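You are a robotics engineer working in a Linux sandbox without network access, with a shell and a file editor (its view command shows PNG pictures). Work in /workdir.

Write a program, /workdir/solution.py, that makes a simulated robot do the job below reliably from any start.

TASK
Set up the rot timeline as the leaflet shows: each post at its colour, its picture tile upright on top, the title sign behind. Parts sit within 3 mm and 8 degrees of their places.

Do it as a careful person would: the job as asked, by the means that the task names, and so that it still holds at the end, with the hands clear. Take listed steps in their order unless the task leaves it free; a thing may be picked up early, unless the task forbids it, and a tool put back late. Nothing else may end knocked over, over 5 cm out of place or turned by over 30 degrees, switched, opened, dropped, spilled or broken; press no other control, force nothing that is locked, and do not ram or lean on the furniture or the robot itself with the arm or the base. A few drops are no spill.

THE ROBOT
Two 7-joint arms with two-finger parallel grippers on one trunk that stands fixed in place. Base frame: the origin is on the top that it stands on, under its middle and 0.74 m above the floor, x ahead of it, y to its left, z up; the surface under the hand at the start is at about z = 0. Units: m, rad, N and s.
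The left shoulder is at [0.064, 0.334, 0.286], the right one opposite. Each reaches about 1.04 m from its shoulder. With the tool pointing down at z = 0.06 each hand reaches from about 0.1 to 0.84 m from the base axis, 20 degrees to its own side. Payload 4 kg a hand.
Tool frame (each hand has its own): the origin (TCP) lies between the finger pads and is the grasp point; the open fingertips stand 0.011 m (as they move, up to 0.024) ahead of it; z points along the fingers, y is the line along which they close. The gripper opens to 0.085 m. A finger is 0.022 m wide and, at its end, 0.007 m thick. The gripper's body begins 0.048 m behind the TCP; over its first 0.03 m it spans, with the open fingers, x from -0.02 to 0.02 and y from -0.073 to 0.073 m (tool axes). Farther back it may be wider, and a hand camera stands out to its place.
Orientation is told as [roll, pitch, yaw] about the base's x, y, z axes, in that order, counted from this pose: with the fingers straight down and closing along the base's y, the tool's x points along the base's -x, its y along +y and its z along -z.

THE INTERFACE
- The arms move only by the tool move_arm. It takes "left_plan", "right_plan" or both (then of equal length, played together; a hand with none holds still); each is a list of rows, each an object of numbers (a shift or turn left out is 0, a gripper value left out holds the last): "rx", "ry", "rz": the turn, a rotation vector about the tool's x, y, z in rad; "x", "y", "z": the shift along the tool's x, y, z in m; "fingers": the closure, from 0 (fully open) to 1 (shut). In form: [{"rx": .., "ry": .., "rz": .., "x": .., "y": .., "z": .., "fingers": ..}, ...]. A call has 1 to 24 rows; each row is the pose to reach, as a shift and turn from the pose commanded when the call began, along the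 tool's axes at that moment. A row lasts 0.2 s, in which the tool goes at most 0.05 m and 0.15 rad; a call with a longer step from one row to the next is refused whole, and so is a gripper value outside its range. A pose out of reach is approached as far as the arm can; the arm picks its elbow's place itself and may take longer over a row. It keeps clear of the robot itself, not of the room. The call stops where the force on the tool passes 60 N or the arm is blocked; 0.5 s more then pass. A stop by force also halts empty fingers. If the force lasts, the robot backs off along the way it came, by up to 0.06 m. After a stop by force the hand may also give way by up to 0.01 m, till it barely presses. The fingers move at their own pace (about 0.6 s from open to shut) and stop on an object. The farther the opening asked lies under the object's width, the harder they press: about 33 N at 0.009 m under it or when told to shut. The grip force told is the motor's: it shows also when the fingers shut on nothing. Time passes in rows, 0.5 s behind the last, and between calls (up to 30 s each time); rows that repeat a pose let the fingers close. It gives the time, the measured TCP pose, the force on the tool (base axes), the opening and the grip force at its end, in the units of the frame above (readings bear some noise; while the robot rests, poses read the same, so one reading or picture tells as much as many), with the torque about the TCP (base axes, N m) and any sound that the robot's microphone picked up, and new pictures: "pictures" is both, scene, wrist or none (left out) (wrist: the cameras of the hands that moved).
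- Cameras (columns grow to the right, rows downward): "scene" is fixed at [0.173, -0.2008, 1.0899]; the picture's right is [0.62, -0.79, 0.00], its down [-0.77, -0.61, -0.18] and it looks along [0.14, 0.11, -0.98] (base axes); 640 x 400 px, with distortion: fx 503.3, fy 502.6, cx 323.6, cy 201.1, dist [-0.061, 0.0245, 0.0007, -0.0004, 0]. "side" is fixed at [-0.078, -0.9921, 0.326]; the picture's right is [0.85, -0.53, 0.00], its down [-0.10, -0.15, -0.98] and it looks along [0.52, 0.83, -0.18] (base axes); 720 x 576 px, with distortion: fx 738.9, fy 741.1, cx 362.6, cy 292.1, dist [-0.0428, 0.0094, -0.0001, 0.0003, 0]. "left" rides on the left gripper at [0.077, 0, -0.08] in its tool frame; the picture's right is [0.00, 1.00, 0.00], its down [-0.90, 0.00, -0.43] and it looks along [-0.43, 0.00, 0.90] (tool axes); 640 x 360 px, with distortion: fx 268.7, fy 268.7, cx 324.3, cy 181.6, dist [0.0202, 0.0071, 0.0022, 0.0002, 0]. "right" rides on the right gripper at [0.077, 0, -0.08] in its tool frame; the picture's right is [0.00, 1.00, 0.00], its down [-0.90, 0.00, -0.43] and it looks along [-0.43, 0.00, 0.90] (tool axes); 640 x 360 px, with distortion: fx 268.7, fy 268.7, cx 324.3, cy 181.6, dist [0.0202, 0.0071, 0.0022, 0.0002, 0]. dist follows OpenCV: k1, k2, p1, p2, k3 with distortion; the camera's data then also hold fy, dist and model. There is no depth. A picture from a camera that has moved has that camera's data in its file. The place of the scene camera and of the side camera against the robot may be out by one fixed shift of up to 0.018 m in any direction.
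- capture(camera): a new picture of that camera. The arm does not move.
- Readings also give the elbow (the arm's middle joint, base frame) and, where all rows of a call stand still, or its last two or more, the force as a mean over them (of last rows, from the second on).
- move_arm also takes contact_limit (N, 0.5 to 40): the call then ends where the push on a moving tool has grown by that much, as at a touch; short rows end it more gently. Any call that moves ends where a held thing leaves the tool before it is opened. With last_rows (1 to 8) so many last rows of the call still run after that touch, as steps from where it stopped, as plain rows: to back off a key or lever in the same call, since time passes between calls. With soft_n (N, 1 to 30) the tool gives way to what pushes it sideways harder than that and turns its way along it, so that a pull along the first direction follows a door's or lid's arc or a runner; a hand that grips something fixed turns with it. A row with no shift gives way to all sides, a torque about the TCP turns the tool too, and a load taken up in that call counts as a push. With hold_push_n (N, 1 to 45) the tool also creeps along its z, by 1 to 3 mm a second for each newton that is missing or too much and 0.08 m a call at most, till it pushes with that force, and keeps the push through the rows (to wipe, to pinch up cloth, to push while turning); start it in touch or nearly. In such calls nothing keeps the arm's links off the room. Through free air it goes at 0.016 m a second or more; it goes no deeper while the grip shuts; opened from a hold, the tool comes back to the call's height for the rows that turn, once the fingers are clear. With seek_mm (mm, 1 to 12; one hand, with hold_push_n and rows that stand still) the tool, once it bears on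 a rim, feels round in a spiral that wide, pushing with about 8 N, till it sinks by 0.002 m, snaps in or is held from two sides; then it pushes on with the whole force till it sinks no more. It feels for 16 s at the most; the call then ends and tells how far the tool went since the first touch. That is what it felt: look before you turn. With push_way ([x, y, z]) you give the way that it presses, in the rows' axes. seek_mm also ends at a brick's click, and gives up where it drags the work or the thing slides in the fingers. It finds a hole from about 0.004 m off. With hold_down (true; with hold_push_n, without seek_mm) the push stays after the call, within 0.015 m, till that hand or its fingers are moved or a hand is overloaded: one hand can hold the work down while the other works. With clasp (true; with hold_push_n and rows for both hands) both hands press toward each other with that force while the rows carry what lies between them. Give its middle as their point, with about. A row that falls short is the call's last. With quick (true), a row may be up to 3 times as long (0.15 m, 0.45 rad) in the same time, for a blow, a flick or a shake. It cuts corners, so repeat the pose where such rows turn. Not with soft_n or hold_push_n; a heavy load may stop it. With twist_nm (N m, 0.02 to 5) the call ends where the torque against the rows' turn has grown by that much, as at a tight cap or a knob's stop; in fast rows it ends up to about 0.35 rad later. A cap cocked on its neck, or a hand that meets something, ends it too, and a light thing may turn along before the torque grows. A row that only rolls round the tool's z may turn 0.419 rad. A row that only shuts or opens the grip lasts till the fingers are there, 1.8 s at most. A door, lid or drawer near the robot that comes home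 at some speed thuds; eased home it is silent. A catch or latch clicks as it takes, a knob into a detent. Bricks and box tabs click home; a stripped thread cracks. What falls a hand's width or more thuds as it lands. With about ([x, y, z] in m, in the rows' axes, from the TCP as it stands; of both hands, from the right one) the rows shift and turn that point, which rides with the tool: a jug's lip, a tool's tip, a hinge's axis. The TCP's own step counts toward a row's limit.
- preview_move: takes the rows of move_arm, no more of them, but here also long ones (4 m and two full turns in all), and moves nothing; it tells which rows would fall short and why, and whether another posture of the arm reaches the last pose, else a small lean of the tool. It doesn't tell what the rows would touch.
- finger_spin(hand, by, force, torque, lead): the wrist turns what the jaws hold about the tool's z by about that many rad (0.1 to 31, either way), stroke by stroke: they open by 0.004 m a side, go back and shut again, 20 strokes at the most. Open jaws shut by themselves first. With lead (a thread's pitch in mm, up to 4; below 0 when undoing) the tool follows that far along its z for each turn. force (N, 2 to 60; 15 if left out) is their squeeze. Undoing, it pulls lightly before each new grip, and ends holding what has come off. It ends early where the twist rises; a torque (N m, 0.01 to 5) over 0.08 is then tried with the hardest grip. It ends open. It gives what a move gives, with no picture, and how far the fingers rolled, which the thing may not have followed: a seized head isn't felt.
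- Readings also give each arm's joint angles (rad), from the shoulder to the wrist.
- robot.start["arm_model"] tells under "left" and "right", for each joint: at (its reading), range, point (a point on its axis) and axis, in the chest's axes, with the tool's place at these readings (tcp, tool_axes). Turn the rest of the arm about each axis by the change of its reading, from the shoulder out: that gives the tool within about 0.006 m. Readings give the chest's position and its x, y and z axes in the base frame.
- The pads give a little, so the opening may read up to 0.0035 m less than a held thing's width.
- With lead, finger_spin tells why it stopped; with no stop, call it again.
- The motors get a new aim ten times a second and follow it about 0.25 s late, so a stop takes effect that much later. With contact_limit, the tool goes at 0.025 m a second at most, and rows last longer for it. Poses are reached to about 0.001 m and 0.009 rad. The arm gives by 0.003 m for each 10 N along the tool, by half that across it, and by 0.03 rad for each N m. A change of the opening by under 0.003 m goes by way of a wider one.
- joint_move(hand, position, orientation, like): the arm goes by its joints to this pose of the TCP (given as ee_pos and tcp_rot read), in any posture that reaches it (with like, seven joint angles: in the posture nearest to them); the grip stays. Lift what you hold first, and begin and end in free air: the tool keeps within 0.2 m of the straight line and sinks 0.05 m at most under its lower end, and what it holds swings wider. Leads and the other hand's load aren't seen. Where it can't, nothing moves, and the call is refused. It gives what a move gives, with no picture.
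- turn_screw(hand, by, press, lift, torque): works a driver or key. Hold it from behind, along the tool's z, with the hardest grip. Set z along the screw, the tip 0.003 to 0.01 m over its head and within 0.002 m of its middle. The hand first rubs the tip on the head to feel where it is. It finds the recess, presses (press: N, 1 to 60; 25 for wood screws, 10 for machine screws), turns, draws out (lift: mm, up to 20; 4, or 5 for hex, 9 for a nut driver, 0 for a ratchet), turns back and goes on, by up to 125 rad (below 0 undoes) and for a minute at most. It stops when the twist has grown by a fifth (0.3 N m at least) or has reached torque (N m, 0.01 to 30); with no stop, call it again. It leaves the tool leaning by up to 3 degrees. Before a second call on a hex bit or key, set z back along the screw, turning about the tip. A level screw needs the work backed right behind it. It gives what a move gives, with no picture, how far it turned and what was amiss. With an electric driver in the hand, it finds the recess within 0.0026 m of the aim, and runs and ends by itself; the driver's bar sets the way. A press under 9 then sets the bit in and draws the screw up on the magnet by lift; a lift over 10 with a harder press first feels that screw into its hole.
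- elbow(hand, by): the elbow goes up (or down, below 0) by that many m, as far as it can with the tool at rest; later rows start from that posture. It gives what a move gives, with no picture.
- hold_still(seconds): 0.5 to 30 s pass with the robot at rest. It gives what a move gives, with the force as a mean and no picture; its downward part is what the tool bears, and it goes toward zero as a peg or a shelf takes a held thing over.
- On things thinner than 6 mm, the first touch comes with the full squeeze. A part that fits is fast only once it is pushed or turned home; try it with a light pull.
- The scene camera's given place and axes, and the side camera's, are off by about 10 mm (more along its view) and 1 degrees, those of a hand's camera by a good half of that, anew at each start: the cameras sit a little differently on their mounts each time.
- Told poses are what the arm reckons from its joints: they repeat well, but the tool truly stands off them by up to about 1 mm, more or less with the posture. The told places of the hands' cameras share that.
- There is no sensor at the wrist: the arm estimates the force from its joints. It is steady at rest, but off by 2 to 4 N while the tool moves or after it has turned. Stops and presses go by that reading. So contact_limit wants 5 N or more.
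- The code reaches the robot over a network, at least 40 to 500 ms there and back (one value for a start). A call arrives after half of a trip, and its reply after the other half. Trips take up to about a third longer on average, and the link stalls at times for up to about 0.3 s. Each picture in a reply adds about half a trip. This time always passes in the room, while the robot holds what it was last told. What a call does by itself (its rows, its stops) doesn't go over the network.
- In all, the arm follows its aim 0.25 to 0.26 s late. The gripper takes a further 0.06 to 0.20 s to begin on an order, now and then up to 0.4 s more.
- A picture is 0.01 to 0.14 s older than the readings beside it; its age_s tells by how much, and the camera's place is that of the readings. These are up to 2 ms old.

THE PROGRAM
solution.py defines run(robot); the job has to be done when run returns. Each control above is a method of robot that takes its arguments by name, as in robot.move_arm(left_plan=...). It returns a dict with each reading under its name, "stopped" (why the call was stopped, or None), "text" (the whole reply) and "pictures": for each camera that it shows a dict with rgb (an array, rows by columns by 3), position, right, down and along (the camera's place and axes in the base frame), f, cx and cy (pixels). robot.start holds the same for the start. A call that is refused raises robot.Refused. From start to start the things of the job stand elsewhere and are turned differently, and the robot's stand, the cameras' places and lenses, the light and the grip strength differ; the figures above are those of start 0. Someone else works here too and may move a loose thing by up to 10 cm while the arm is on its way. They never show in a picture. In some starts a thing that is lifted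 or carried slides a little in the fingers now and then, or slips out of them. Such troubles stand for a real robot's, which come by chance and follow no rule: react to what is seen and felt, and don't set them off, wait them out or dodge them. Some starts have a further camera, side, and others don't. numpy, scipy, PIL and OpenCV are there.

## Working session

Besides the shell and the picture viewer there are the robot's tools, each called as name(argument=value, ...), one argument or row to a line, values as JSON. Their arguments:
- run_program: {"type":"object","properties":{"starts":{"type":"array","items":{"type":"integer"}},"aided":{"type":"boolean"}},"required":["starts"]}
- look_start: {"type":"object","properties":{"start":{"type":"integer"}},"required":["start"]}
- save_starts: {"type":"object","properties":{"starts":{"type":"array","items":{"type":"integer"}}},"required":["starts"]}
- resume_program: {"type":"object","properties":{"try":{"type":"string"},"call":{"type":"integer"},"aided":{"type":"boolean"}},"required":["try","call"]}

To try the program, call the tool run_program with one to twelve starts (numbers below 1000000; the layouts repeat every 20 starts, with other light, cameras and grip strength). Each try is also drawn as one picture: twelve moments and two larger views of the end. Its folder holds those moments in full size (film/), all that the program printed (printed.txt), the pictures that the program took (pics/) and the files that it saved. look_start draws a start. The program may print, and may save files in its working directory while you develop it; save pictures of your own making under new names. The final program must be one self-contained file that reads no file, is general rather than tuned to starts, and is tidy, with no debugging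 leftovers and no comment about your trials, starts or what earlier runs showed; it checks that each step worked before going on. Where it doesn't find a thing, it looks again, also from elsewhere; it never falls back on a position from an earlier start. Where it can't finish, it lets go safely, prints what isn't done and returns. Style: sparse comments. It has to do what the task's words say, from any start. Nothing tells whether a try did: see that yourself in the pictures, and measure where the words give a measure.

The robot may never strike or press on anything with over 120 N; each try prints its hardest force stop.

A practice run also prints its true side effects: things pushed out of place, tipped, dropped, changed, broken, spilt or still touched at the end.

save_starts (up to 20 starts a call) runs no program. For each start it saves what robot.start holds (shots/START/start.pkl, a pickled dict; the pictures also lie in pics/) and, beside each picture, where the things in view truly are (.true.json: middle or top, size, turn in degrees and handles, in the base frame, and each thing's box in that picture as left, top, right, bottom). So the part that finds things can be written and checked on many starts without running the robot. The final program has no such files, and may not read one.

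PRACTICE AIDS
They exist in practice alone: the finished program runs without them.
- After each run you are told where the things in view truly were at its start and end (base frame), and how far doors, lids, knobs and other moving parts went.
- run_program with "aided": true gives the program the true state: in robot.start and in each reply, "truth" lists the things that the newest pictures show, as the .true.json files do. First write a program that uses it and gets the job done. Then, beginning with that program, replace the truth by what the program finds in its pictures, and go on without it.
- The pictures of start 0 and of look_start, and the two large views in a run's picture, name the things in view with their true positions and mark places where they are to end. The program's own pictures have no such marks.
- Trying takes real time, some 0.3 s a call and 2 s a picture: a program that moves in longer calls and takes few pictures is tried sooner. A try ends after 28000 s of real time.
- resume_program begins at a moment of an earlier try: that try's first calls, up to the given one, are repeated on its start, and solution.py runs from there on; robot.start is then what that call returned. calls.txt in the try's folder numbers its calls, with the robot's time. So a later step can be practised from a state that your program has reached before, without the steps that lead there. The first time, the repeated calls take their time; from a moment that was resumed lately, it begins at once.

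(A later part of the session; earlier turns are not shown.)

```bash
cd /workdir && echo "### 202"; awk '/RESULT 3/{s=1} s&&/FORCED/{p=1} p&&/== find/{exit} p' runs/027_start202/debug.txt | sed 's/ q \[.*\] w/ w/' | cut -c1-140 | head -70;  awk '/RESULT 3/{s=1} s&&/== put_back/{p=1} p&&/== find/{exit} p' runs/027_start202/debug.txt | sed 's/ q \[.*\] w/ w/' | cut -c1-140 | head -70
```

```text
### 202
[301 491] == put_back right 
[301 491] == stand_sign right 
[302 492]       go r [368.8 194.1 151.5] err [-0.   0.4  0.7] [-6. -3.  3.]  w 2.8
[304 498]       go r [368.8 194.5  89.8] err [ 0.   0.6 28.3] [ 4. -2. -0.] touch w 2.8
[305 499]       go r [368.8 195.1 149.1] err [0.5 0.1 0.8] [-0. -0.  0.]  w 2.8
[306 503]       go r [455.7 -40.8 149.9] err [ 0.4 -0.4 -0.3] [-4.  5.  1.]  w 2.8
[307 505]       go r [ 487.8 -205.8  149.9] err [-3.3  0.8 -0.5] [10. 19.  2.]  w 4.3
[308 506]       go r [ 487.8 -205.8  149.9] err [-0.5 -0.3 -0.8] [1. 5. 1.]  w 5.3
[309 507]       go r [ 487.8 -205.8  146.1] err [0.7 0.2 2.2] [-4.  4.  1.]  w 5.3
[310 508]       go r [ 487.8 -205.8  142.1] err [ 0.5 -0.3  6.3] [-6. -0.  1.] touch w 5.3
[310 508] sunk -10.3
[311 509]       go r [ 488.3 -206.1  168.4] err [-0.3 -0.9 -2.2] [-3. -5.  0.]  w 4.7
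[311 509] == stand_sign right 
[312 512]       go r [455.7 -40.8 166.2] err [4.5 1.2 0.2] [ -4. -25.  -7.]  w 2.8
[313 512]       go r [455.7 -40.8 166.2] err [-0.5 -0.4  0.7] [7. 2. 1.]  w 2.8
[314 516]       go r [368.8 194.1 166.2] err [-0.4  0.1 -1.4] [-2. -5.  1.]  w 2.8
[315 519]       go r [368.4 194.2  90.1] err [ 0.2  0.1 60.1] [ 0.  0. -0.] touch w 2.8
[316 521]       open r 6.2 -> 6.5
[317 524]       go r [368.6 194.3 117. ] err [-0.6 -0.5 -0.6] [-2.  0.  0.]  w 6.5
[318 525]       open r 0 -> 2.8
[319 526]       go r [368.2 193.8 148.5] err [ 0.3  0.2 -0.5] [ 0.  2. -0.]  w 2.8
[320 526]    align title sign q 0.33 [ 0.32 -1.29  0.02] [ 0.01 -0.13 -0.03] true d=[-0.08 24.7   0.98] yaw -90.0 tilt 0
[320 526]    align title sign q 0.38 [ 0.42  3.77 -0.18] [-0.01 -0.39 -0.07] true d=[-0.44 31.65  1.17] yaw -90.0 tilt 0
[320 526]    align title sign q 0.32 [0.34 0.3  0.  ] [-0.    0.01 -0.06] true d=[ 0.05 47.12  1.  ] yaw -90.0 tilt 0
[320 526]    align title sign q 0.26 [-0.24 -0.16  0.  ] [ 0.01 -0.14  0.05] true d=[ 0.48 59.57  1.  ] yaw -90.0 tilt 0
[320 526]    align title sign q 0.24 [0.04 0.05 0.  ] [ 0.   -0.13 -0.01] true d=[ 0.21 71.37  1.  ] yaw -90.0 tilt 0
[321 530]       go r [455.7 -40.8 148. ] err [ 0.3 -0.4 -0.3] [-0.  5. -2.]  w 2.8
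[322 532]       go r [ 487.2 -198.1  148.7] err [ 0.3  0.8 -0.3] [ 1. -3. -2.]  w 2.8
[323 533]       go r [ 487.2 -198.1  145.7] err [ 0.2 -0.   0.2] [-1. -3. -2.]  w 2.8
[324 534]       go r [ 487.2 -198.1  141.7] err [ 0.3  0.1 -0.1] [2. 3. 7.]  w 2.8
[325 536]       go r [ 487.2 -198.1  117.7] err [-0.3 -0.5 19.3] [2. 5. 8.] touch w 2.8
[325 536] sunk 0.7
[326 537]       go r [ 486.9 -198.6  157. ] err [-0.2 -0.3 -0.2] [-2. -2. -1.]  w 2.8
[327 538]       go r [ 478.7 -198.9  156.8] err [ 0.3  0.1 -0.1] [ 2.  0. -0.]  w 2.8
[328 542]       go r [ 479.  -198.8  132.7] err [0.  0.8 4.3] [-0. -0. -0.] touch w 2.8
[329 542]       go r [ 479. -198.  149.] err [-0.6 -0.5 -0.2] [-0. -0. -0.]  w 2.8
[330 544]       go r [ 487.2 -198.1  145. ] err [1.3 0.3 0. ] [-1. -4. -2.]  w 2.8
[331 545]       go r [ 487.2 -198.1  141. ] err [-0.8 -0.2  0.1] [ 2.  5. -2.]  w 2.8
[332 547]       go r [ 487.2 -198.1  117. ] err [-0.7 -0.3 19.9] [ 2.  5. -2.] touch w 2.8
[332 547] sunk 0.1
[333 548]       go r [ 486.5 -198.4  148.9] err [-0.2  0.4  0. ] [ 0. -0.  0.]  w 2.8
[334 549]       go r [ 487.2 -197.3  145. ] err [0.9 0.3 0.5] [-2. -3. -2.]  w 2.8
[335 550]       go r [ 487.2 -197.3  141. ] err [-1.1 -0.3 -1.1] [-0.  2.  5.]  w 2.8
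[336 552]       go r [ 487.2 -197.3  117. ] err [ 0.1 -0.9 19.9] [4. 2. 5.] touch w 2.8
[336 552] sunk 0.1
[337 552]       go r [ 487.3 -198.2  148.9] err [-0.4 -0.3 -0.2] [-0.  2.  0.]  w 2.8
[338 553]       go r [ 487.2 -198.9  145. ] err [-0.1  0.9 -0.1] [-0. -6. -2.]  w 2.8
[339 554]       go r [ 487.2 -198.9  141. ] err [0.2 0.5 0.1] [-5.  5. -4.]  w 2.8
[340 556]       go r [ 487.2 -198.9  117. ] err [ 0.7 -0.2 20.1] [-0.  7. -2.] touch w 2.8
[340 556] sunk -0.1
[341 557]       go r [ 487.9 -199.1  149.1] err [-0.4  0.1  0.1] [-0. -2.  0.]  w 2.8
[342 558]       go r [ 488.  -198.1  145. ] err [-0.   0.4 -0.6] [-3. -4. -2.]  w 2.8
[343 559]       go r [ 488.  -198.1  141. ] err [-0.1  0.2  0.1] [-0.  5.  7.]  w 2.8
[344 561]       go r [ 488.  -198.1  117. ] err [-0. -1. 20.] [2. 5. 7.] touch w 2.8
[344 561] sunk 0.0
[345 562]       go r [ 488.  -199.1  149. ] err [-0.4 -0.1 -0.6] [-4. -0. -0.]  w 2.8
[346 563]       go r [ 486.4 -198.1  145. ] err [0.7 0.5 0.4] [ 4. -7. -2.]  w 2.8
[347 564]       go r [ 486.4 -198.1  141. ] err [ 0.3  0.5 -0.2] [-1.  5. -2.]  w 2.8
[348 566]       go r [ 486.4 -198.1  117. ] err [-0.3 -0.2 20. ] [-0.  5. -2.] touch w 2.8
[348 566] sunk -0.0
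[349 567]       go r [ 486.1 -198.3  149. ] err [0.  0.1 0.2] [-1.  0.  0.]  w 2.8
[350 568]       go r [ 488.  -197.3  145. ] err [ 0.1  0.3 -0.5] [-5. -3. -2.]  w 2.8
[351 569]       go r [ 488.  -197.3  141. ] err [-0.  -0.1  0.5] [ 7.  2. -2.]  w 2.8
[352 571]       go r [ 488.  -197.3  117. ] err [ 0.1 -0.2 19.6] [ 9.  2. -2.] touch w 2.8
[352 571] sunk 0.4
[353 572]       go r [ 488.1 -197.5  148.6] err [ 0.  -0.4 -0.3] [-4.  0. -0.]  w 2.8
[354 572]       go r [ 486.4 -198.9  145. ] err [ 0.5  0.2 -0.4] [-1. -2.  5.]  w 2.8
[355 573]       go r [ 486.4 -198.9  141. ] err [-0.7  0.7  0.5] [-1.  0. -4.]  w 2.8
[356 575]       go r [ 486.4 -198.9  117. ] err [ 0.1  0.5 19.9] [ 4.  0. -2.] touch w 2.8
[356 575] sunk 0.1
```

```bash
cd /workdir && echo "### 17"; awk '/RESULT 1/{s=1} s&&/FORCED/{p=1} p&&/== find/{exit} p' runs/027_start17/debug.txt | sed 's/ q \[.*\] w/ w/' | cut -c1-140 | awk 'NR<45 || !/ go /' | head -130
```

```text
### 17
[194 311] FORCED {'in': ['stand_sign', 'carry'], 'skip': -1, 'row': 1, 'n': 1} 9
[195 314]       go r [ 454.7 -190.   148.3] err [-0.6 -1.   0. ] [-11.  -5.   7.]  w 2.9
[196 318]       go r [369.   44.2 148.3] err [0.3 0.4 1.3] [ 6. -2. -5.]  w 2.9
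[197 319]       go r [369.3  44.6  89.1] err [ 0.2 -0.6 59.4] [-5.  4.  0.] touch w 2.9
[198 320]       open r 6.2 -> 6.5
[199 324]       go r [369.5  44.  117. ] err [-0.1  1.6  0.6] [ 5. -2. -0.]  w 6.5
[200 325]       open r 0 -> 2.9
[201 326]       go r [369.5  45.8 148.9] err [ 0.1 -0.8 -1. ] [ 3. -0. -0.]  w 2.9
[202 326]    align title sign q 0.44 [ 0.41  1.16 -0.04] [-0.01 -0.23  0.1 ] true d=[ -1.03 -26.57   0.54] yaw -90.0 tilt 0
[202 326]    align title sign q 0.78 [  0.45 -13.73   0.51] [-0.2   0.   -0.05] true d=[-0.64  0.52  0.1 ] yaw -90.0 tilt 0
[202 326]    align title sign q 0.76 [ 0.49 -2.14  0.06] [-0.07  0.02 -0.06] true d=[-0.66  0.8   0.53] yaw -90.0 tilt 0
[202 326]    align title sign q 0.74 [ 0.52  9.42 -0.19] [ 0.1   0.03 -0.06] true d=[-0.67  1.07  0.76] yaw -90.0 tilt 0
[202 326]    align title sign q 0.49 [ 1.06  3.94 -0.01] [ 0.03 -0.28 -0.18] true d=[-1.4  18.62  0.64] yaw -90.0 tilt 0
[203 328]       go r [347.6  72.2 148.4] err [0.1 0.7 0.7] [ 2. -4.  3.]  w 2.9
[204 328]    align title sign q 0.79 [-0.35  0.1   0.01] [-0.    0.14  0.07] true d=[-0.88 -0.48 -0.11] yaw -90.0 tilt 0
[204 328]    align title sign q 0.81 [-0.23 -1.76  1.52] [-0.11  0.18  0.04] true d=[-0.99  1.45  8.38] yaw -90.0 tilt 0
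[204 328]    align title sign q 0.84 [-0.12 -3.15  5.31] [-0.17  0.22  0.02] true d=[-1.09  2.88 14.6 ] yaw -90.0 tilt 0
[204 328]    align title sign q 0.80 [-0.09 -4.07 11.1 ] [-0.22  0.22  0.01] true d=[-1.14  3.83 18.81] yaw -90.0 tilt 0
[204 328]    align base q 0.93 [ 0.33  0.67 -0.04] [-0.    0.   -0.09] 
[205 329]       go r [347.7  72.9 165.2] err [-0.6 -0.8 -0.2] [-0.  2.  0.]  w 2.9
[206 330]       go r [324.2  76.  165.2] err [0.3 0.1 0.4] [ 1. -0. -4.]  w 2.9
[207 330]       go r [324.2  76.  162.2] err [ 0.   0.5 -0.8] [-1. -0.  5.]  w 2.9
[208 331]       go r [324.2  76.  158.2] err [ 0.1 -0.4  0. ] [ 1. -0. -4.]  w 2.9
[209 335]       go r [324.2  76.  136.2] err [-0.2  0.1  3.3] [ 1.  2. -4.] touch w 2.9
[209 335] sunk 14.7
[210 336]       open r 6.2 -> 5.0
[212 339]       open r 15 -> 15.1
[213 340]       go r [323.9  75.7 204.4] err [-0.2  0.   0.1] [ 2. -1. -1.]  w 15.1
[213 340] == sight title sign 
[214 341]       go r [323.7  75.7 241. ] err [-0.1  0.2  0.2] [-2.  2.  1.]  w 15.1
[215 342]       go r [384.    5.7 241. ] err [ 0.2 -0.6 -0.2] [-0. -2. -1.]  w 15.1
[217 344]       go r [264.    5.9 241. ] err [0.1 0.5 0.5] [-2.  0. -0.]  w 15.1
[218 344]    align title sign q 0.54 [ 0.67 -0.95  2.06] [ 4.1  -1.06  1.04] true d=[-0.51  1.    4.66] yaw -90.0 tilt 7
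[218 344]    rate [0.45]
[218 344] sight -> True
[218 344] sits False [-0.84 -5.31  1.89]
[218 344] == bring title sign 
[218 344] grip right place [322.83  37.01 126.72] [ 0.02  0.07 -1.  ] (3, 19)
[219 346]       open r 19 -> 19.1
[220 347]       go r [321.8  32.3 241. ] err [0.1 0.3 0.3] [ 5. -2.  5.]  w 19.1
[221 348]       go r [321.8  32.3 191.5] err [ 0.  -0.  -0.1] [-6.  0. -6.]  w 19.1
[222 352]       go r [322.8  36.8 129.7] err [ 0.   0.1 -0.4] [-2. -1.  2.]  w 19.1
[223 353]       go r [322.8  37.  126.7] err [-0.2 -0.3  0.4] [ 6. -2.  1.]  w 19.1
[224 354]       open r 0 -> 3.2
[226 358]       open r 6.2 -> 6.5
[228 361]       open r 15 -> 15.1
[229 363] == sight title sign 
[234 367]    align title sign q 0.71 [0.23 2.84 1.2 ] [ 5.12 -0.25 -0.01] true d=[-0.87  1.03 -0.54] yaw -90.0 tilt 7
[234 367]    rate [0.61]
[234 367] sight -> True
[234 367] sits False [ 0.5  -2.34  7.09]
[234 367] == bring title sign 
[234 367] grip right place [324.71  38.93 131.85] [ 0.   0.1 -1. ] (3, 19)
[235 369]       open r 19 -> 19.1
[240 378]       open r 0 -> 2.9
[242 382] == insert right title sign
[242 382] == stand_sign right 
[245 384] TROUBLE the right hand has met something
[245 384] == put_back right 
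[245 384] == stand_sign right 
[247 387]       open r 6.2 -> 6.1
[249 392]       open r 0 -> 2.9
[251 393]    align title sign q 0.43 [ 0.02 -0.87  0.02] [-0.01 -0.15  0.01] true d=[-0.75 15.05  0.17] yaw -90.0 tilt 0
[251 393]    align title sign q 0.43 [ 0.01 -1.83  0.01] [-0.02 -0.14  0.  ] true d=[-0.69 28.03  0.09] yaw -90.0 tilt 0
[251 393]    align title sign q 0.44 [ 0.02 -1.49  0.01] [-0.02 -0.08  0.01] true d=[-0.6  39.67  0.  ] yaw -90.0 tilt 0
[251 393]    align title sign q 0.46 [ 0.03 -1.03  0.  ] [-0.01 -0.05  0.  ] true d=[-0.55 51.22 -0.06] yaw -90.0 tilt 0
[251 393]    align title sign q 0.43 [-0.09 -1.02  0.  ] [-0.01 -0.01  0.03] true d=[-0.35 63.21 -0.15] yaw -90.0 tilt 0
[256 402] sunk 0.7
[263 413] sunk 1.1
[267 417] sunk 0.8
[271 422] sunk 1.6
[275 427] sunk 1.0
[279 431] sunk 0.2
[283 436] sunk 1.8
[287 440] sunk -0.2
[291 445] sunk 0.9
[295 451] sunk 1.9
[299 455] sunk 1.5
[303 460] sunk 1.7
[307 465] sunk 2.0
[311 469] sunk -0.4
[315 474] sunk 1.4
[319 479] sunk 1.3
[320 480] == stand_sign right 
[329 501] sunk 2.2
[336 512] sunk 2.2
[340 517] sunk 2.3
[344 522] sunk 2.2
[348 526] sunk 1.9
[352 530] sunk -0.2
[356 536] sunk 2.4
[360 540] sunk 3.0
[364 545] sunk 0.3
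[368 550] sunk 2.4
[372 554] sunk 2.1
[376 559] sunk 2.1
[380 563] sunk 2.6
[384 568] sunk -0.1
[388 573] sunk 2.5
[392 577] sunk 0.3
[394 579] == lay_down right 
[398 588]       open r 6.2 -> 6.5
[400 591]       open r 33 -> 33.5
```

```bash
cd /workdir; ls; wc -l src/*.py; cat src/a_geom.py
```

```text
dev
ov.py
pics
runs
shots
solution.py
src
start0
  220 src/a_geom.py
  283 src/b_vision.py
  158 src/c_arm.py
  725 src/d_job.py
 1386 total
"""Builds the rot timeline: six posts, their picture tiles, then the title sign. Lengths are in mm."""
import itertools
from contextlib import suppress

import cv2
import numpy as np
from scipy.ndimage import gaussian_filter1d
from scipy.optimize import least_squares, linear_sum_assignment
from scipy.spatial.transform import Rotation

inv, norm = np.linalg.inv, np.linalg.norm
DEG = np.pi / 180
RNG = np.random.default_rng(0)


class Trouble(Exception):
    """A step did not work."""


class OutOfReach(Trouble):
    """An arm did not get to where it was sent."""


class Impasse(Trouble):
    """A step cannot work as things lie now."""


# ---------------------------------------------------------------- geometry

def frame(shift=(0, 0, 0), turn=(0, 0, 0)):
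    shift = np.asarray(shift, float)
    pose = np.zeros(shift.shape[:-1] + (4, 4))
    pose[..., :3, :3] = Rotation.from_rotvec(turn).as_matrix()
    pose[..., :3, 3], pose[..., 3, 3] = shift, 1
    return pose


def axes(x, y, z, shift=(0, 0, 0)):
    return frame(shift, Rotation.from_matrix(np.column_stack([x, y, z])).as_rotvec())


def at(x=0, y=0, z=0):
    return frame((x, y, z))


def spun(x=0, y=0, z=0):
    return frame(turn=(x, y, z))


def apply(pose, points):
    return points @ np.swapaxes(pose[..., :3, :3], -1, -2) + pose[..., None, :3, 3]


def turn_of(pose):
    return Rotation.from_matrix(pose[..., :3, :3]).as_rotvec()


def wrap(angle):
    return (angle + np.pi) % (2 * np.pi) - np.pi


def levelled(pose, pivot):
    """The pose with its most upright axis set plumb, if it nearly is."""
    axis = pose[:3, np.abs(pose[2, :3]).argmax()]
    turn = np.cross(axis * np.sign(axis[2]), [0, 0, 1])
    point = (pose @ at(*pivot))[:3, 3]
    return frame(point, turn) @ at(*-point) @ pose if norm(turn) < 6 * DEG else pose


def block(x, y, long_x, long_y, low, high):
    return [[x - long_x / 2, y - long_y / 2, low], [x + long_x / 2, y + long_y / 2, high]]


def outline(boxes, spacing):
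    """Points along the edges of boxes. For each also: its edge's direction, the way into its box,
    whether that box is flat (a mark on a surface), and a weight."""
    found = []
    for low, high in np.array(boxes, float):
        for axis in np.flatnonzero(high > low):
            way, end = np.eye(3)[axis], min(0.75 * spacing, (high[axis] - low[axis]) / 3)
            count = int((high[axis] - low[axis] - 2 * end) / spacing) + 2
            run = np.linspace(low[axis] + end, high[axis] - end, count)
            for point in itertools.product(*[run if k == axis else sorted({low[k], high[k]}) for k in range(3)]):
                inward = np.sign((low + high) / 2 - point) * (1 - way)
                found.append((*point, *way, *inward, (low == high).any(), count ** -0.7))
    found = np.reshape(found, (-1, 11))
    return found[:, :3], found[:, 3:6], found[:, 6:9], found[:, 9:10], found[:, 10]


class Body:
    """A rigid thing made of boxes, with the outlines that it shows to a camera."""

    def __init__(self, boxes, pose=None, outlines=(), spacing=2.5):
        self.boxes, self.pose, self.spacing = np.array(boxes, float), pose, spacing
        self.points, self.ways, inwards, marked, self.weights = outline(outlines, spacing)
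        self.darker = inwards * marked

    def hides(self, eye, points, grow):
        back = inv(self.pose)
        eye = apply(back, eye[None])[0]
        ray = (apply(back, points) - eye + 1e-9)[:, None]
        a, b = (self.boxes[:, 0] - grow - eye) / ray, (self.boxes[:, 1] + grow - eye) / ray
        enter, leave = np.minimum(a, b).max(2), np.maximum(a, b).min(2)
        return ((enter < leave) & (enter < 1) & (enter > 0)).any(1)

    def gap(self, other, poses):
        """Least clearance to another body at each of these poses (below 0: overlap)."""
        poses = inv(other.pose) @ np.reshape(poses, (-1, 4, 4))
        own = np.swapaxes(poses[:, :3, :3], 1, 2)
        fixed = np.broadcast_to(np.eye(3), own.shape)
        ways = np.concatenate([own, fixed, np.cross(own[:, :, None], fixed[:, None]).reshape(-1, 9, 3) + 1e-9], 1)
        ways /= norm(ways, axis=2, keepdims=True)
        middle = ways @ np.swapaxes(apply(poses, self.boxes.mean(1)), 1, 2)
        reach = np.abs(ways @ poses[:, :3, :3]) @ np.ptp(self.boxes, axis=1).T / 2
        apart = np.abs(middle[..., None] - (ways @ other.boxes.mean(1).T)[:, :, None])
        apart -= reach[..., None] + (np.abs(ways) @ np.ptp(other.boxes, axis=1).T / 2)[:, :, None]
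        return apart.max(1).min((1, 2))

    def corners(self):
        return np.array([list(itertools.product(*box.T)) for box in self.boxes])

    def height(self, xy):
        """The body's top over these points (0 beside it); meant for bodies that stand upright."""
        local = ((xy - self.pose[:2, 3]) @ self.pose[:2, :2])[..., None, :]
        over = ((local > self.boxes[:, 0, :2]) & (local < self.boxes[:, 1, :2])).all(-1)
        return (over * (self.boxes[:, 1, 2] + self.pose[2, 3])).max(-1)


def fingertips(width):
    """How far the fingertips stand ahead of the TCP at this opening."""
    return np.sqrt(57.5 ** 2 - (width / 2 - 5.5) ** 2) - 33


def hand_body(width, pose=None):
    tip, w = fingertips(width), width / 2
    finger = [[[-11, w, tip - 38], [11, w + 7.5, tip]],
              [[-11, w, tip - 38], [11, w + 15, tip - 19]],
              [[-19.5, w, tip - 58], [19.5, w + 32, tip - 38]],
              [[-19.5, 0, -58], [19.5, min(w + 48, 73), min(tip - 50, -37)]]]
    mirrored = [[[a[0], -b[1], a[2]], [b[0], -a[1], b[2]]] for a, b in finger]
    return Body(finger + mirrored + [block(0, 0, 40, 126 + width / 4, -92, -48), block(0, 0, 92, 92, -330, -90),
                                     block(77, 0, 62, 36, -115, -73), block(-50, 0, 24, 36, -118, -80),
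                                     block(60, 0, 50, 96, -170, -140)], pose)


# ---------------------------------------------------------------- the kit, from the base's middle at table height

COLOURS = ['green', 'yellow', 'orange', 'red', 'purple', 'blue']
PAINTS = np.array([(53, 138, 42), (225, 186, 28), (231, 126, 36), (204, 54, 47), (121, 77, 170), (56, 104, 202)])
HUE_SPREADS = (35, 13, 13, 16, 35, 28)
# The share of red, green and blue light that a tile's border takes away, against the white panel inside it.
INKS = np.array([(59, 30, 75), (-2, 10, 99), (-2, 41, 91), (10, 63, 77), (50, 73, 46), (73, 64, 24)]) / 100
BROWN = (135, 85, 50)
STATIONS = [140 - 56 * i for i in range(6)]
BOARD_TOP, RACK_TOP, BASE_TOP = 8, 22, 30
LABEL_X, LABEL_TOP = -28, 30.8
SIGN_SLOT = (33, 105)
POST_SITES = [(x, y, 11) for x in (45, 125) for y in (235, 295, 355)]
TILE_SITES = [(x, y, 14) for x in (45, 125) for y in (-235, -295, -355)]
SIGN_SITE, SIGN_RACK_TOP = (197, -295, 12), 28
TABLE = [block(0, 0, 3000, 3000, -50, 0)]
MAST = [block(50, 0, 90, 90, 0, 900)]
BOARD = [block(70, 0, 300, 800, 0, BOARD_TOP), block(85, 295, 120, 180, 0, RACK_TOP),
         block(85, -295, 120, 180, 0, RACK_TOP), block(197, -295, 26, 140, 0, SIGN_RACK_TOP)]
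CLEATS = [block(x, y, 26, 26, 0, 14) for x in (-37, 37) for y in (-169, 169)]
BOARD_MIDDLE, BOARD_HALF = at(70, 0, BOARD_TOP), (159, 411)
LEAFLET = [block(385 + 15 * k, 0, 310 - 30 * k, 560, 0, 45 * (k + 1)) for k in range(6)]
BASE = [block(0, 0, 86, 350, BOARD_TOP, BASE_TOP)]
BASE_MARKS = ([block(0, y, 15, 15, BASE_TOP, BASE_TOP) for y in STATIONS]
              + [block(LABEL_X, y, 24.5, 53.2, LABEL_TOP, LABEL_TOP) for y in STATIONS]
              + [block(*SIGN_SLOT, 4, 121, BASE_TOP, BASE_TOP)])


class Part(Body):
    """A piece of the model. Its origin is under its foot, x runs through its thickness and z up."""

    def __init__(self, kind, index=0):
        self.kind, self.index, self.picture = kind, index, None
        self.lost = self.done = False
        self.failures, self.put_off, self.misses = 0, 0, []
        self.name = 'title sign' if kind == 'sign' else f'{COLOURS[index]} {kind}'
        self.thick, self.wide, self.tall, self.depth = {
            'post': (14, 48, 48 + 14 * index, 14), 'tile': (3, 40, 40, 10), 'sign': (3, 120, 135, 14)}[kind]
        # How far a hand draws back to be free of it, and the room left under it for sliding in the fingers.
        self.standoff, self.slack = (65, 2) if kind == 'sign' else (40, 6)
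        top, marks = self.tall, []
        boxes = [block(0, 0, 3, self.wide, 0, top)]
        if kind == 'post':
            boxes = [block(0, 0, 13.7, 47.6, top - 15.3, top), block(0, 0, 13.5, 13.5, 0, top - 15.3)]
            marks = [block(0, 0, 4, 41, top, top)]
        if kind == 'tile':
            marks = [block(x, 0, 0, 33, 3.5, 36.5) for x in (-1.5, 1.5)]
        super().__init__(boxes, None, boxes + marks, 5 if kind == 'sign' else 2)
        self.darker *= -1 if kind == 'tile' else 1
        self.rim = outline(boxes, 14) if kind == 'post' else outline([block(0, 0, 0, 33, 3.5, 36.5)], 7)

    def probes(self, poses, eye):
        """For each pose, pairs of points on and beside the part's colour, and how plainly the eye sees each pair."""
        sight = apply(inv(poses), eye[None]) - [0, 0, self.tall / 2]
        sight /= norm(sight, axis=2, keepdims=True)
        points, ways, inwards = self.rim[:3]
        if self.kind == 'post':
            across = np.cross(ways, sight)
            weights = norm(across, axis=2) + 1e-6
            across *= (3 * np.sign((across * inwards).sum(2)) / weights)[..., None]
            weights *= (inwards * sight + ways).prod(2) < 0
            return apply(poses, points + across), apply(poses, points - across), weights
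        on, off = points - 1.75 * inwards, points + 2 * inwards
        if self.kind == 'sign':
            on, off = [np.array([(0, y, z) for y in range(-50, 51, 20)]) for z in (22, 55)]
        face = 1.5 * np.sign(sight) * [1, 0, 0]
        weights = norm(np.cross(off - on, sight), axis=2) / norm(off - on, axis=1)
        return apply(poses, on + face), apply(poses, off + face), weights * np.minimum(3 * np.abs(sight[..., 0]), 1)

    def point(self, height):
        return (self.pose @ at(z=height))[:3, 3]

    def berth(self):
        """The gap that a hand keeps to other parts while it fetches this one: less each time that it had to wait."""
        return np.clip(6 - 2 * self.put_off, 0, 4)
```

```bash
cd /workdir; cat src/b_vision.py
```

```text
# ---------------------------------------------------------------- vision

class View:
    """A picture with its camera's pose and lens."""

    def __init__(self, picture, mount=np.eye(4), hand=None, gains=1):
        self.image = cv2.GaussianBlur(np.float32(picture['rgb'] * gains), (0, 0), 0.7)
        self.told = axes(picture['right'], picture['down'], picture['along'], 1000 * np.array(picture['position']))
        self.pose, self.hand = self.told @ mount, hand
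        self.focus = np.array([picture['f'], picture.get('fy', picture['f'])])
        self.centre = np.array([picture['cx'], picture['cy']])
        self.lens = picture.get('dist', np.zeros(5))

    def project(self, points, pose=None):
        q = apply(inv(self.pose if pose is None else pose), points)
        x, y = np.moveaxis(q[..., :2] / np.maximum(q[..., 2:], 1), -1, 0)
        k1, k2, p1, p2, k3 = self.lens
        r = np.minimum(x * x + y * y, 3)
        g = 1 + r * (k1 + r * (k2 + r * k3))
        return np.stack([x * g + 2 * p1 * x * y + p2 * (r + 2 * x * x),
                         y * g + p1 * (r + 2 * y * y) + 2 * p2 * x * y], -1) * self.focus + self.centre

    def sample(self, pixels, image=None, border=cv2.BORDER_CONSTANT):
        return cv2.remap(self.image if image is None else image, pixels.astype(np.float32), None,
                         cv2.INTER_LINEAR, borderMode=border)

    def sees(self, points, bodies):
        pixels = self.project(points)
        seen = ((pixels > 5) & (pixels < np.array(self.image.shape[1::-1]) - 6)).all(1)
        for body in bodies:
            seen &= ~body.hides(self.pose[:3, 3], points, -0.15)
        if self.hand is not None:
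            seen &= ~self.hand.hides(self.pose[:3, 3], points, 0.8)
        return seen

    def cover(self, bodies):
        """The pixels that these bodies take up."""
        mask = np.zeros(self.image.shape[:2], np.uint8)
        for box in (box for body in bodies for box in apply(body.pose, body.corners())):
            if apply(inv(self.pose), box)[:, 2].min() > 5:
                cv2.fillConvexPoly(mask, cv2.convexHull(np.int32(np.rint(self.project(box)))), 1)
        return cv2.dilate(mask, np.ones((5, 5), np.uint8)) > 0

    def tint(self, part):
        """How much each pixel has of the part's colour, from 0 to 1."""
        def chroma(rgb):
            r, g, b = np.moveaxis(rgb, -1, 0)
            return (r - (g + b) / 2 + 0.866j * (g - b)) / (r + g + b + 80)

        ratio = chroma(self.image) / chroma(PAINTS[part.index])
        tint = np.minimum(np.abs(ratio), 1) * np.exp(-(np.angle(ratio, True) / HUE_SPREADS[part.index]) ** 2)
        return np.clip((tint - 0.3) / 0.45, 0, 1)


def edge_profiles(view, body, others, nudges, offsets):
    """Edge strength across each visible outline point, how each nudge of the body moves that point, and its weight."""
    seen = view.sees(apply(body.pose, body.points), [body, *others])
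    points, ways = body.points[seen], body.ways[seen]
    pixels = view.project(apply(body.pose, points))
    along = view.project(apply(body.pose, points + ways)) - pixels
    scale = norm(along, axis=1)
    along /= scale[:, None] + 1e-9
    across = along[:, ::-1] * [-1, 1]
    apart = pixels[None] - pixels[:, None]
    side, ahead = np.abs((apart * across[:, None]).sum(2)), np.abs((apart * along[:, None]).sum(2))
    beside = (side < 2.8) & (ahead < 5) & (np.abs(along @ along.T) > 0.9)
    weights = body.weights[seen] * scale ** 0.3 / np.maximum(1, beside @ (scale * body.spacing / 10))
    weights /= 1 + 3 * (beside & (side > 0.8)).any(1)
    clear = scale > 0.15
    if not clear.any():
        return np.zeros((0, len(offsets))), np.zeros((0, len(nudges))), np.zeros(0)
    points, pixels, along, across = points[clear], pixels[clear], along[clear], across[clear]
    line = pixels[:, None] + offsets[:, None] * across[:, None]
    colour = np.mean([view.sample(line + k * along[:, None], border=cv2.BORDER_REPLICATE)
                      for k in (-1.5, -0.5, 0.5, 1.5)], 0)
    change = 4 * gaussian_filter1d(colour, 2, axis=1, order=1)
    darker = ((view.project(apply(body.pose, points + body.darker[seen][clear])) - pixels) * across).sum(1)
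    strength = norm(change, axis=2) * (change.sum(2) * darker[:, None] < 1e-3)
    slopes = ((view.project(apply(body.pose @ nudges, points)) - pixels) * across).sum(2).T
    return strength, slopes, weights[clear]


def align(views, body, others, shift, turn, pivot=(0, 0, 0)):
    """Moves a body onto its edges in the views, from a pose known to about shift (mm) and turn (degrees)
    along its own axes. Returns the share of its outline that was found."""
    start, total = body.pose @ at(*pivot), np.zeros(6)
    sigma = np.r_[np.broadcast_to(shift, 3), np.broadcast_to(turn, 3) * DEG]
    steps = np.diag(sigma) / 100
    nudges = at(*pivot) @ frame(steps[:, :3], steps[:, 3:]) @ inv(at(*pivot))
    for span in (24, 24, 4, 4):
        offsets = np.arange(-span, span + 0.1, 0.25)
        profiles = [edge_profiles(view, body, others, nudges, offsets) for view in views]
        strength, slopes, weights = map(np.concatenate, zip(*profiles))
        if len(slopes) < 8:
            return 0
        slopes, rows, move = 100 * slopes, np.arange(len(slopes)), np.zeros(6)
        floor = 1.5 + 1.5 * np.percentile(strength[strength > 0], 25)
        if span > 4:
            merit = np.maximum(strength - gaussian_filter1d(strength, 8, axis=1), 0)
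            merit = merit / (merit + floor / 2)
            moves, spread = np.zeros((1, 6)), 1.3
            for blur, keep in ((5, 200), (4, 100), (3, 50), (3, 25), (3, 25), (2, 12), (2, 1)):
                scatter = RNG.normal(size=(2000, 6)) * RNG.choice([spread, 1.5], (2000, 6), p=[0.85, 0.15])
                moves = np.vstack([moves, moves[RNG.integers(len(moves), size=2000)] + scatter])
                cells = np.clip(np.rint(4 * (moves @ slopes.T + span)), 0, 8 * span).astype(int)
                score = 10 * gaussian_filter1d(merit, blur, axis=1)[rows, cells] @ weights
                score -= 0.5 * ((total + moves) ** 2).sum(1)
                moves, spread = moves[np.argsort(-score)[:keep]], spread / 2
            move = moves[0]
        for _ in range(6):
            near = np.abs(offsets - (slopes @ move)[:, None])[:, 1:-1] < 2
            a, b, c = strength[:, :-2], strength[:, 1:-1], strength[:, 2:]
            peaks = b * (near & (b >= a) & (b > c))
            k = peaks.argmax(1)
            a, b, c = a[rows, k], b[rows, k], c[rows, k]
            edge = offsets[k + 1] + np.clip((a - c) / (8 * np.minimum(a - 2 * b + c, -1e-6)), -0.2, 0.2)
            miss = edge - slopes @ move
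            found = peaks[rows, k] > floor
            weight = 12 * weights * found * b ** 2 / (b ** 2 + 9 * floor ** 2) / (1 + (miss / 0.5) ** 2)
            move = np.linalg.solve((slopes.T * weight) @ slopes + np.eye(6), (slopes.T * weight) @ edge - total)
        total += move
        body.pose = start @ frame((total * sigma)[:3], (total * sigma)[3:]) @ inv(at(*pivot))
    return np.average(found & (np.abs(miss) < 0.9), weights=weights)


def sheet(across, along):
    """A grid of points in the plane z = 0."""
    x, y = np.meshgrid(across, along, indexing='ij')
    return np.stack([x, y, 0 * x], -1)


def top_view(view, pose, half, cell):
    """The plane of a pose as if seen from above, out to half its size either way."""
    return view.sample(view.project(apply(pose, sheet(*[np.arange(-h, h + 1, cell) for h in half]))))


def spot(view, pattern, half, cell, near, reach, yaws):
    """Best match of a top view within reach of a pose: (score, pose)."""
    opponent = np.float32([[1, -1, 0], [0.5, 0.5, -1], [0.15, 0.15, 0.15]]).T
    reach, best = cell * (reach // cell), (-1, near)
    for yaw in yaws:
        pose = near @ spun(z=yaw * DEG)
        seen = top_view(view, pose, np.add(half, reach), cell)
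        match = cv2.matchTemplate(seen @ opponent, pattern @ opponent, cv2.TM_CCOEFF_NORMED)
        _, score, _, (j, i) = cv2.minMaxLoc(match)
        if score > best[0]:
            best = (score, pose @ at(cell * i - reach, cell * j - reach))
    return best


def spot_base(view, near, reach, yaws, cell):
    """Best match of the base's coloured strip and holes within reach of a pose: (score, pose)."""
    grid = sheet(np.arange(-42, 43, cell), np.arange(-174, 175, cell))
    pattern = np.full(grid.shape, BROWN, np.float32)
    inks = [(225, 215, 200)] + [(55, 30, 12)] * 6 + list(PAINTS) + [(55, 30, 12)]
    for (low, high), ink in zip([block(LABEL_X, 0, 26, 336, 0, 0)] + BASE_MARKS, inks):
        pattern[((grid[..., :2] >= low[:2]) & (grid[..., :2] <= high[:2])).all(2)] = ink
    pattern = cv2.GaussianBlur(pattern, (0, 0), 0.8)
    score, pose = spot(view, pattern, (42, 174), cell, near @ at(z=BASE_TOP), reach, yaws)
    return score, pose @ at(z=-BASE_TOP)


def hand_eye(views, sightings):
    """The camera's mount and the base's pose that agree with the base as each view shows it."""
    points = outline(BASE_MARKS, 8)[0]
    seen = [v.sees(apply(pose, points), []) for v, pose in zip(views, sightings)]
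    pixels = [v.project(apply(pose, points[k])) for v, pose, k in zip(views, sightings, seen)]

    def unpack(x):
        return frame(x[:3], x[3:6] * DEG), frame((x[6], x[7], 0), (0, 0, x[8] * DEG))

    def misses(x):
        mount, pose = unpack(x)
        return np.concatenate([(v.project(apply(pose, points[k]), v.told @ mount) - p).ravel()
                               for v, p, k in zip(views, pixels, seen)] + [x[:3] / 6, x[3:6]])

    fit = least_squares(misses, np.r_[np.zeros(6), sightings[0][:2, 3], turn_of(sightings[0])[2] / DEG])
    return (*unpack(fit.x), np.sqrt(np.mean(fit.fun ** 2)))


def balance(view, base):
    """Channel gains that give the labels on the base their own colours, but for a white sheen."""
    spots = sheet([-9, 9], np.arange(-20, 21, 4))
    labels = [base @ at(LABEL_X, y, LABEL_TOP) for y in STATIONS]
    seen = np.median([view.sample(view.project(apply(label, spots))) for label in labels], (1, 2))
    return least_squares(lambda x: (seen * x[:3] - x[3] - PAINTS).ravel(), [1, 1, 1, 0]).x[:3]


class Evidence:
    """Rates poses of a part, up to 1, by how well its colour ends where it should in some views."""

    def __init__(self, part, views, lookalikes=(), screens=()):
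        self.part, self.views, self.maps = part, views, []
        self.blur = 2.5 if part.kind == 'post' else 1
        for view in views:
            layers, free = view.image, ~view.cover([view.hand])
            if part.kind == 'post':
                layers = view.tint(part) * (1 - 0.8 * view.cover(lookalikes))
                free &= ~view.cover(screens) | (layers > 0.5)
            self.maps.append(np.float32(np.dstack([layers, free])))

    def contrast(self, on, off):
        if self.part.kind == 'post':
            return (on - off)[..., 0]
        taken = 1 - (on + 5) / (off + 5)
        size = taken @ INKS[self.part.index]
        return np.clip(size / 0.6, 0, 1) * np.exp(30 * (size / (norm(taken, axis=2) + 1e-6) - 1))

    def rate(self, poses, blur=0.3):
        maps, scores = [cv2.GaussianBlur(m, (0, 0), blur) for m in self.maps], []
        for chunk in np.array_split(poses, len(poses) // 2000 + 1):
            total = seen = 0
            for view, layers in zip(self.views, maps):
                *pair, weights = self.part.probes(chunk, view.pose[:3, 3])
                on, off = (view.sample(view.project(points), layers) for points in pair)
                weights = weights * on[..., -1] * off[..., -1]
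                total += (weights * self.contrast(on[..., :-1], off[..., :-1])).mean(1)
                seen += weights.mean(1)
            scores.append(total / np.maximum(seen, 0.2 * len(self.views)))
        return np.concatenate(scores)

    def climb(self, poses, shift, turn):
        """The best pose near these ones, and its score; shift and turn are the first round's scatter."""
        middle = at(z=self.part.tall / 2)
        for scale in 0.7 ** np.arange(6):
            noise = scale * RNG.normal(size=(2, 1500, 3))
            tries = poses[RNG.integers(len(poses), size=1500)] @ middle @ frame(shift * noise[0], turn * DEG * noise[1])
            poses = np.concatenate([poses, tries @ inv(middle)])
            scores = self.rate(poses, 0.3 + self.blur * scale)
            poses = poses[np.argsort(-scores)[:max(5, int(40 * scale ** 2))]]
        return poses[0], scores.max()

    def guesses(self, poses, apart, count):
        """A few distinct poses that fit well, with their scores, the best first."""
        poses, finds = poses[np.argsort(-self.rate(poses, 0.3 + self.blur))[:2000]], []
        lever = 0 if self.part.kind == 'tile' else self.part.tall / 2
        while len(poses) and len(finds) < count:
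            off = inv(poses[0]) @ poses
            near = (norm((poses - poses[0]) @ [0, 0, self.part.tall / 2, 1], axis=1)
                    + lever * norm(off[:, :3, 2] - [0, 0, 1], axis=1) + 20 * norm(off[:, 1:3, 0], axis=1)) < apart
            finds.append(self.climb(poses[near][:40], 3, 7))
            poses = poses[~near]
        return sorted(finds, key=lambda find: -find[1])


def resting_poses(part, centre, reach, supports, count):
    """Random ways for a part to lie, stand or lean on the supports round a point."""
    ways = Rotation.from_rotvec(np.pi / 2 * np.array([(0, 1, 0), (0, 1, 0), (1, 0, 0), (0, 0, 0)]))
    leans = RNG.normal(size=(count, 3)) * RNG.choice([0, 0, 0, 0.25, 0.25, 1.5], (count, 1))
    turns = (Rotation.from_rotvec(leans) * ways[RNG.integers(4, size=count)]).as_rotvec()
    places = np.c_[centre[:2] + RNG.uniform(-reach, reach, (count, 2)), np.zeros(count)]
    poses = frame(places, RNG.uniform(-np.pi, np.pi, (count, 1)) * [0, 0, 1]) @ frame(0 * turns, turns)
    poses = poses @ at(z=-part.tall / 2)
    span = np.arange(-reach - 100, reach + 100, 2.0)
    ground = np.max([body.height(centre[:2] + sheet(span, span)[..., :2]) for body in supports], 0)
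    faces = [(x, 0, part.tall / 2) for x in (-part.thick / 2, part.thick / 2)]
    points = apply(poses, np.r_[part.corners().reshape(-1, 3), faces])
    i, j = np.moveaxis(np.rint((points[..., :2] - centre[:2] - span[0]) / 2).astype(int), -1, 0)
    poses[:, 2, 3] += (ground[i, j] - points[..., 2]).max(1)
    return poses


def tile_picture(view, pose, others):
    """The drawing on the face that a tile turns to the camera, rid of light and shade; NaN where it is hidden."""
    if apply(inv(pose), view.pose[None, :3, 3])[0, 0] > 0:
        pose = pose @ spun(z=np.pi)
    run = np.arange(-14.0, 14.1)
    points = apply(pose @ at(-1.5, 0, 20) @ spun(y=-np.pi / 2), sheet(run, run))
    seen = view.sees(points.reshape(-1, 3), others).reshape(len(run), len(run), 1)
    layers = np.dstack([np.log(view.sample(view.project(points)) + 10), seen]) * seen
    fine, coarse = (cv2.GaussianBlur(layers, (0, 0), blur, borderType=cv2.BORDER_CONSTANT) + 1e-6 for blur in (1, 3))
    detail = fine[..., :3] / fine[..., 3:] - coarse[..., :3] / coarse[..., 3:]
    return np.where(seen, detail / np.hypot(norm(detail, axis=2, keepdims=True), 0.1), np.nan)


def likeness(a, b):
    both = ~np.isnan(a + b).any(2)
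    if both.sum() < 200:
        return 0
    a, b = a[both] - a[both].mean(0), b[both] - b[both].mean(0)
    return (a * b).sum() / (norm(a) * norm(b) + 1e-9)
```

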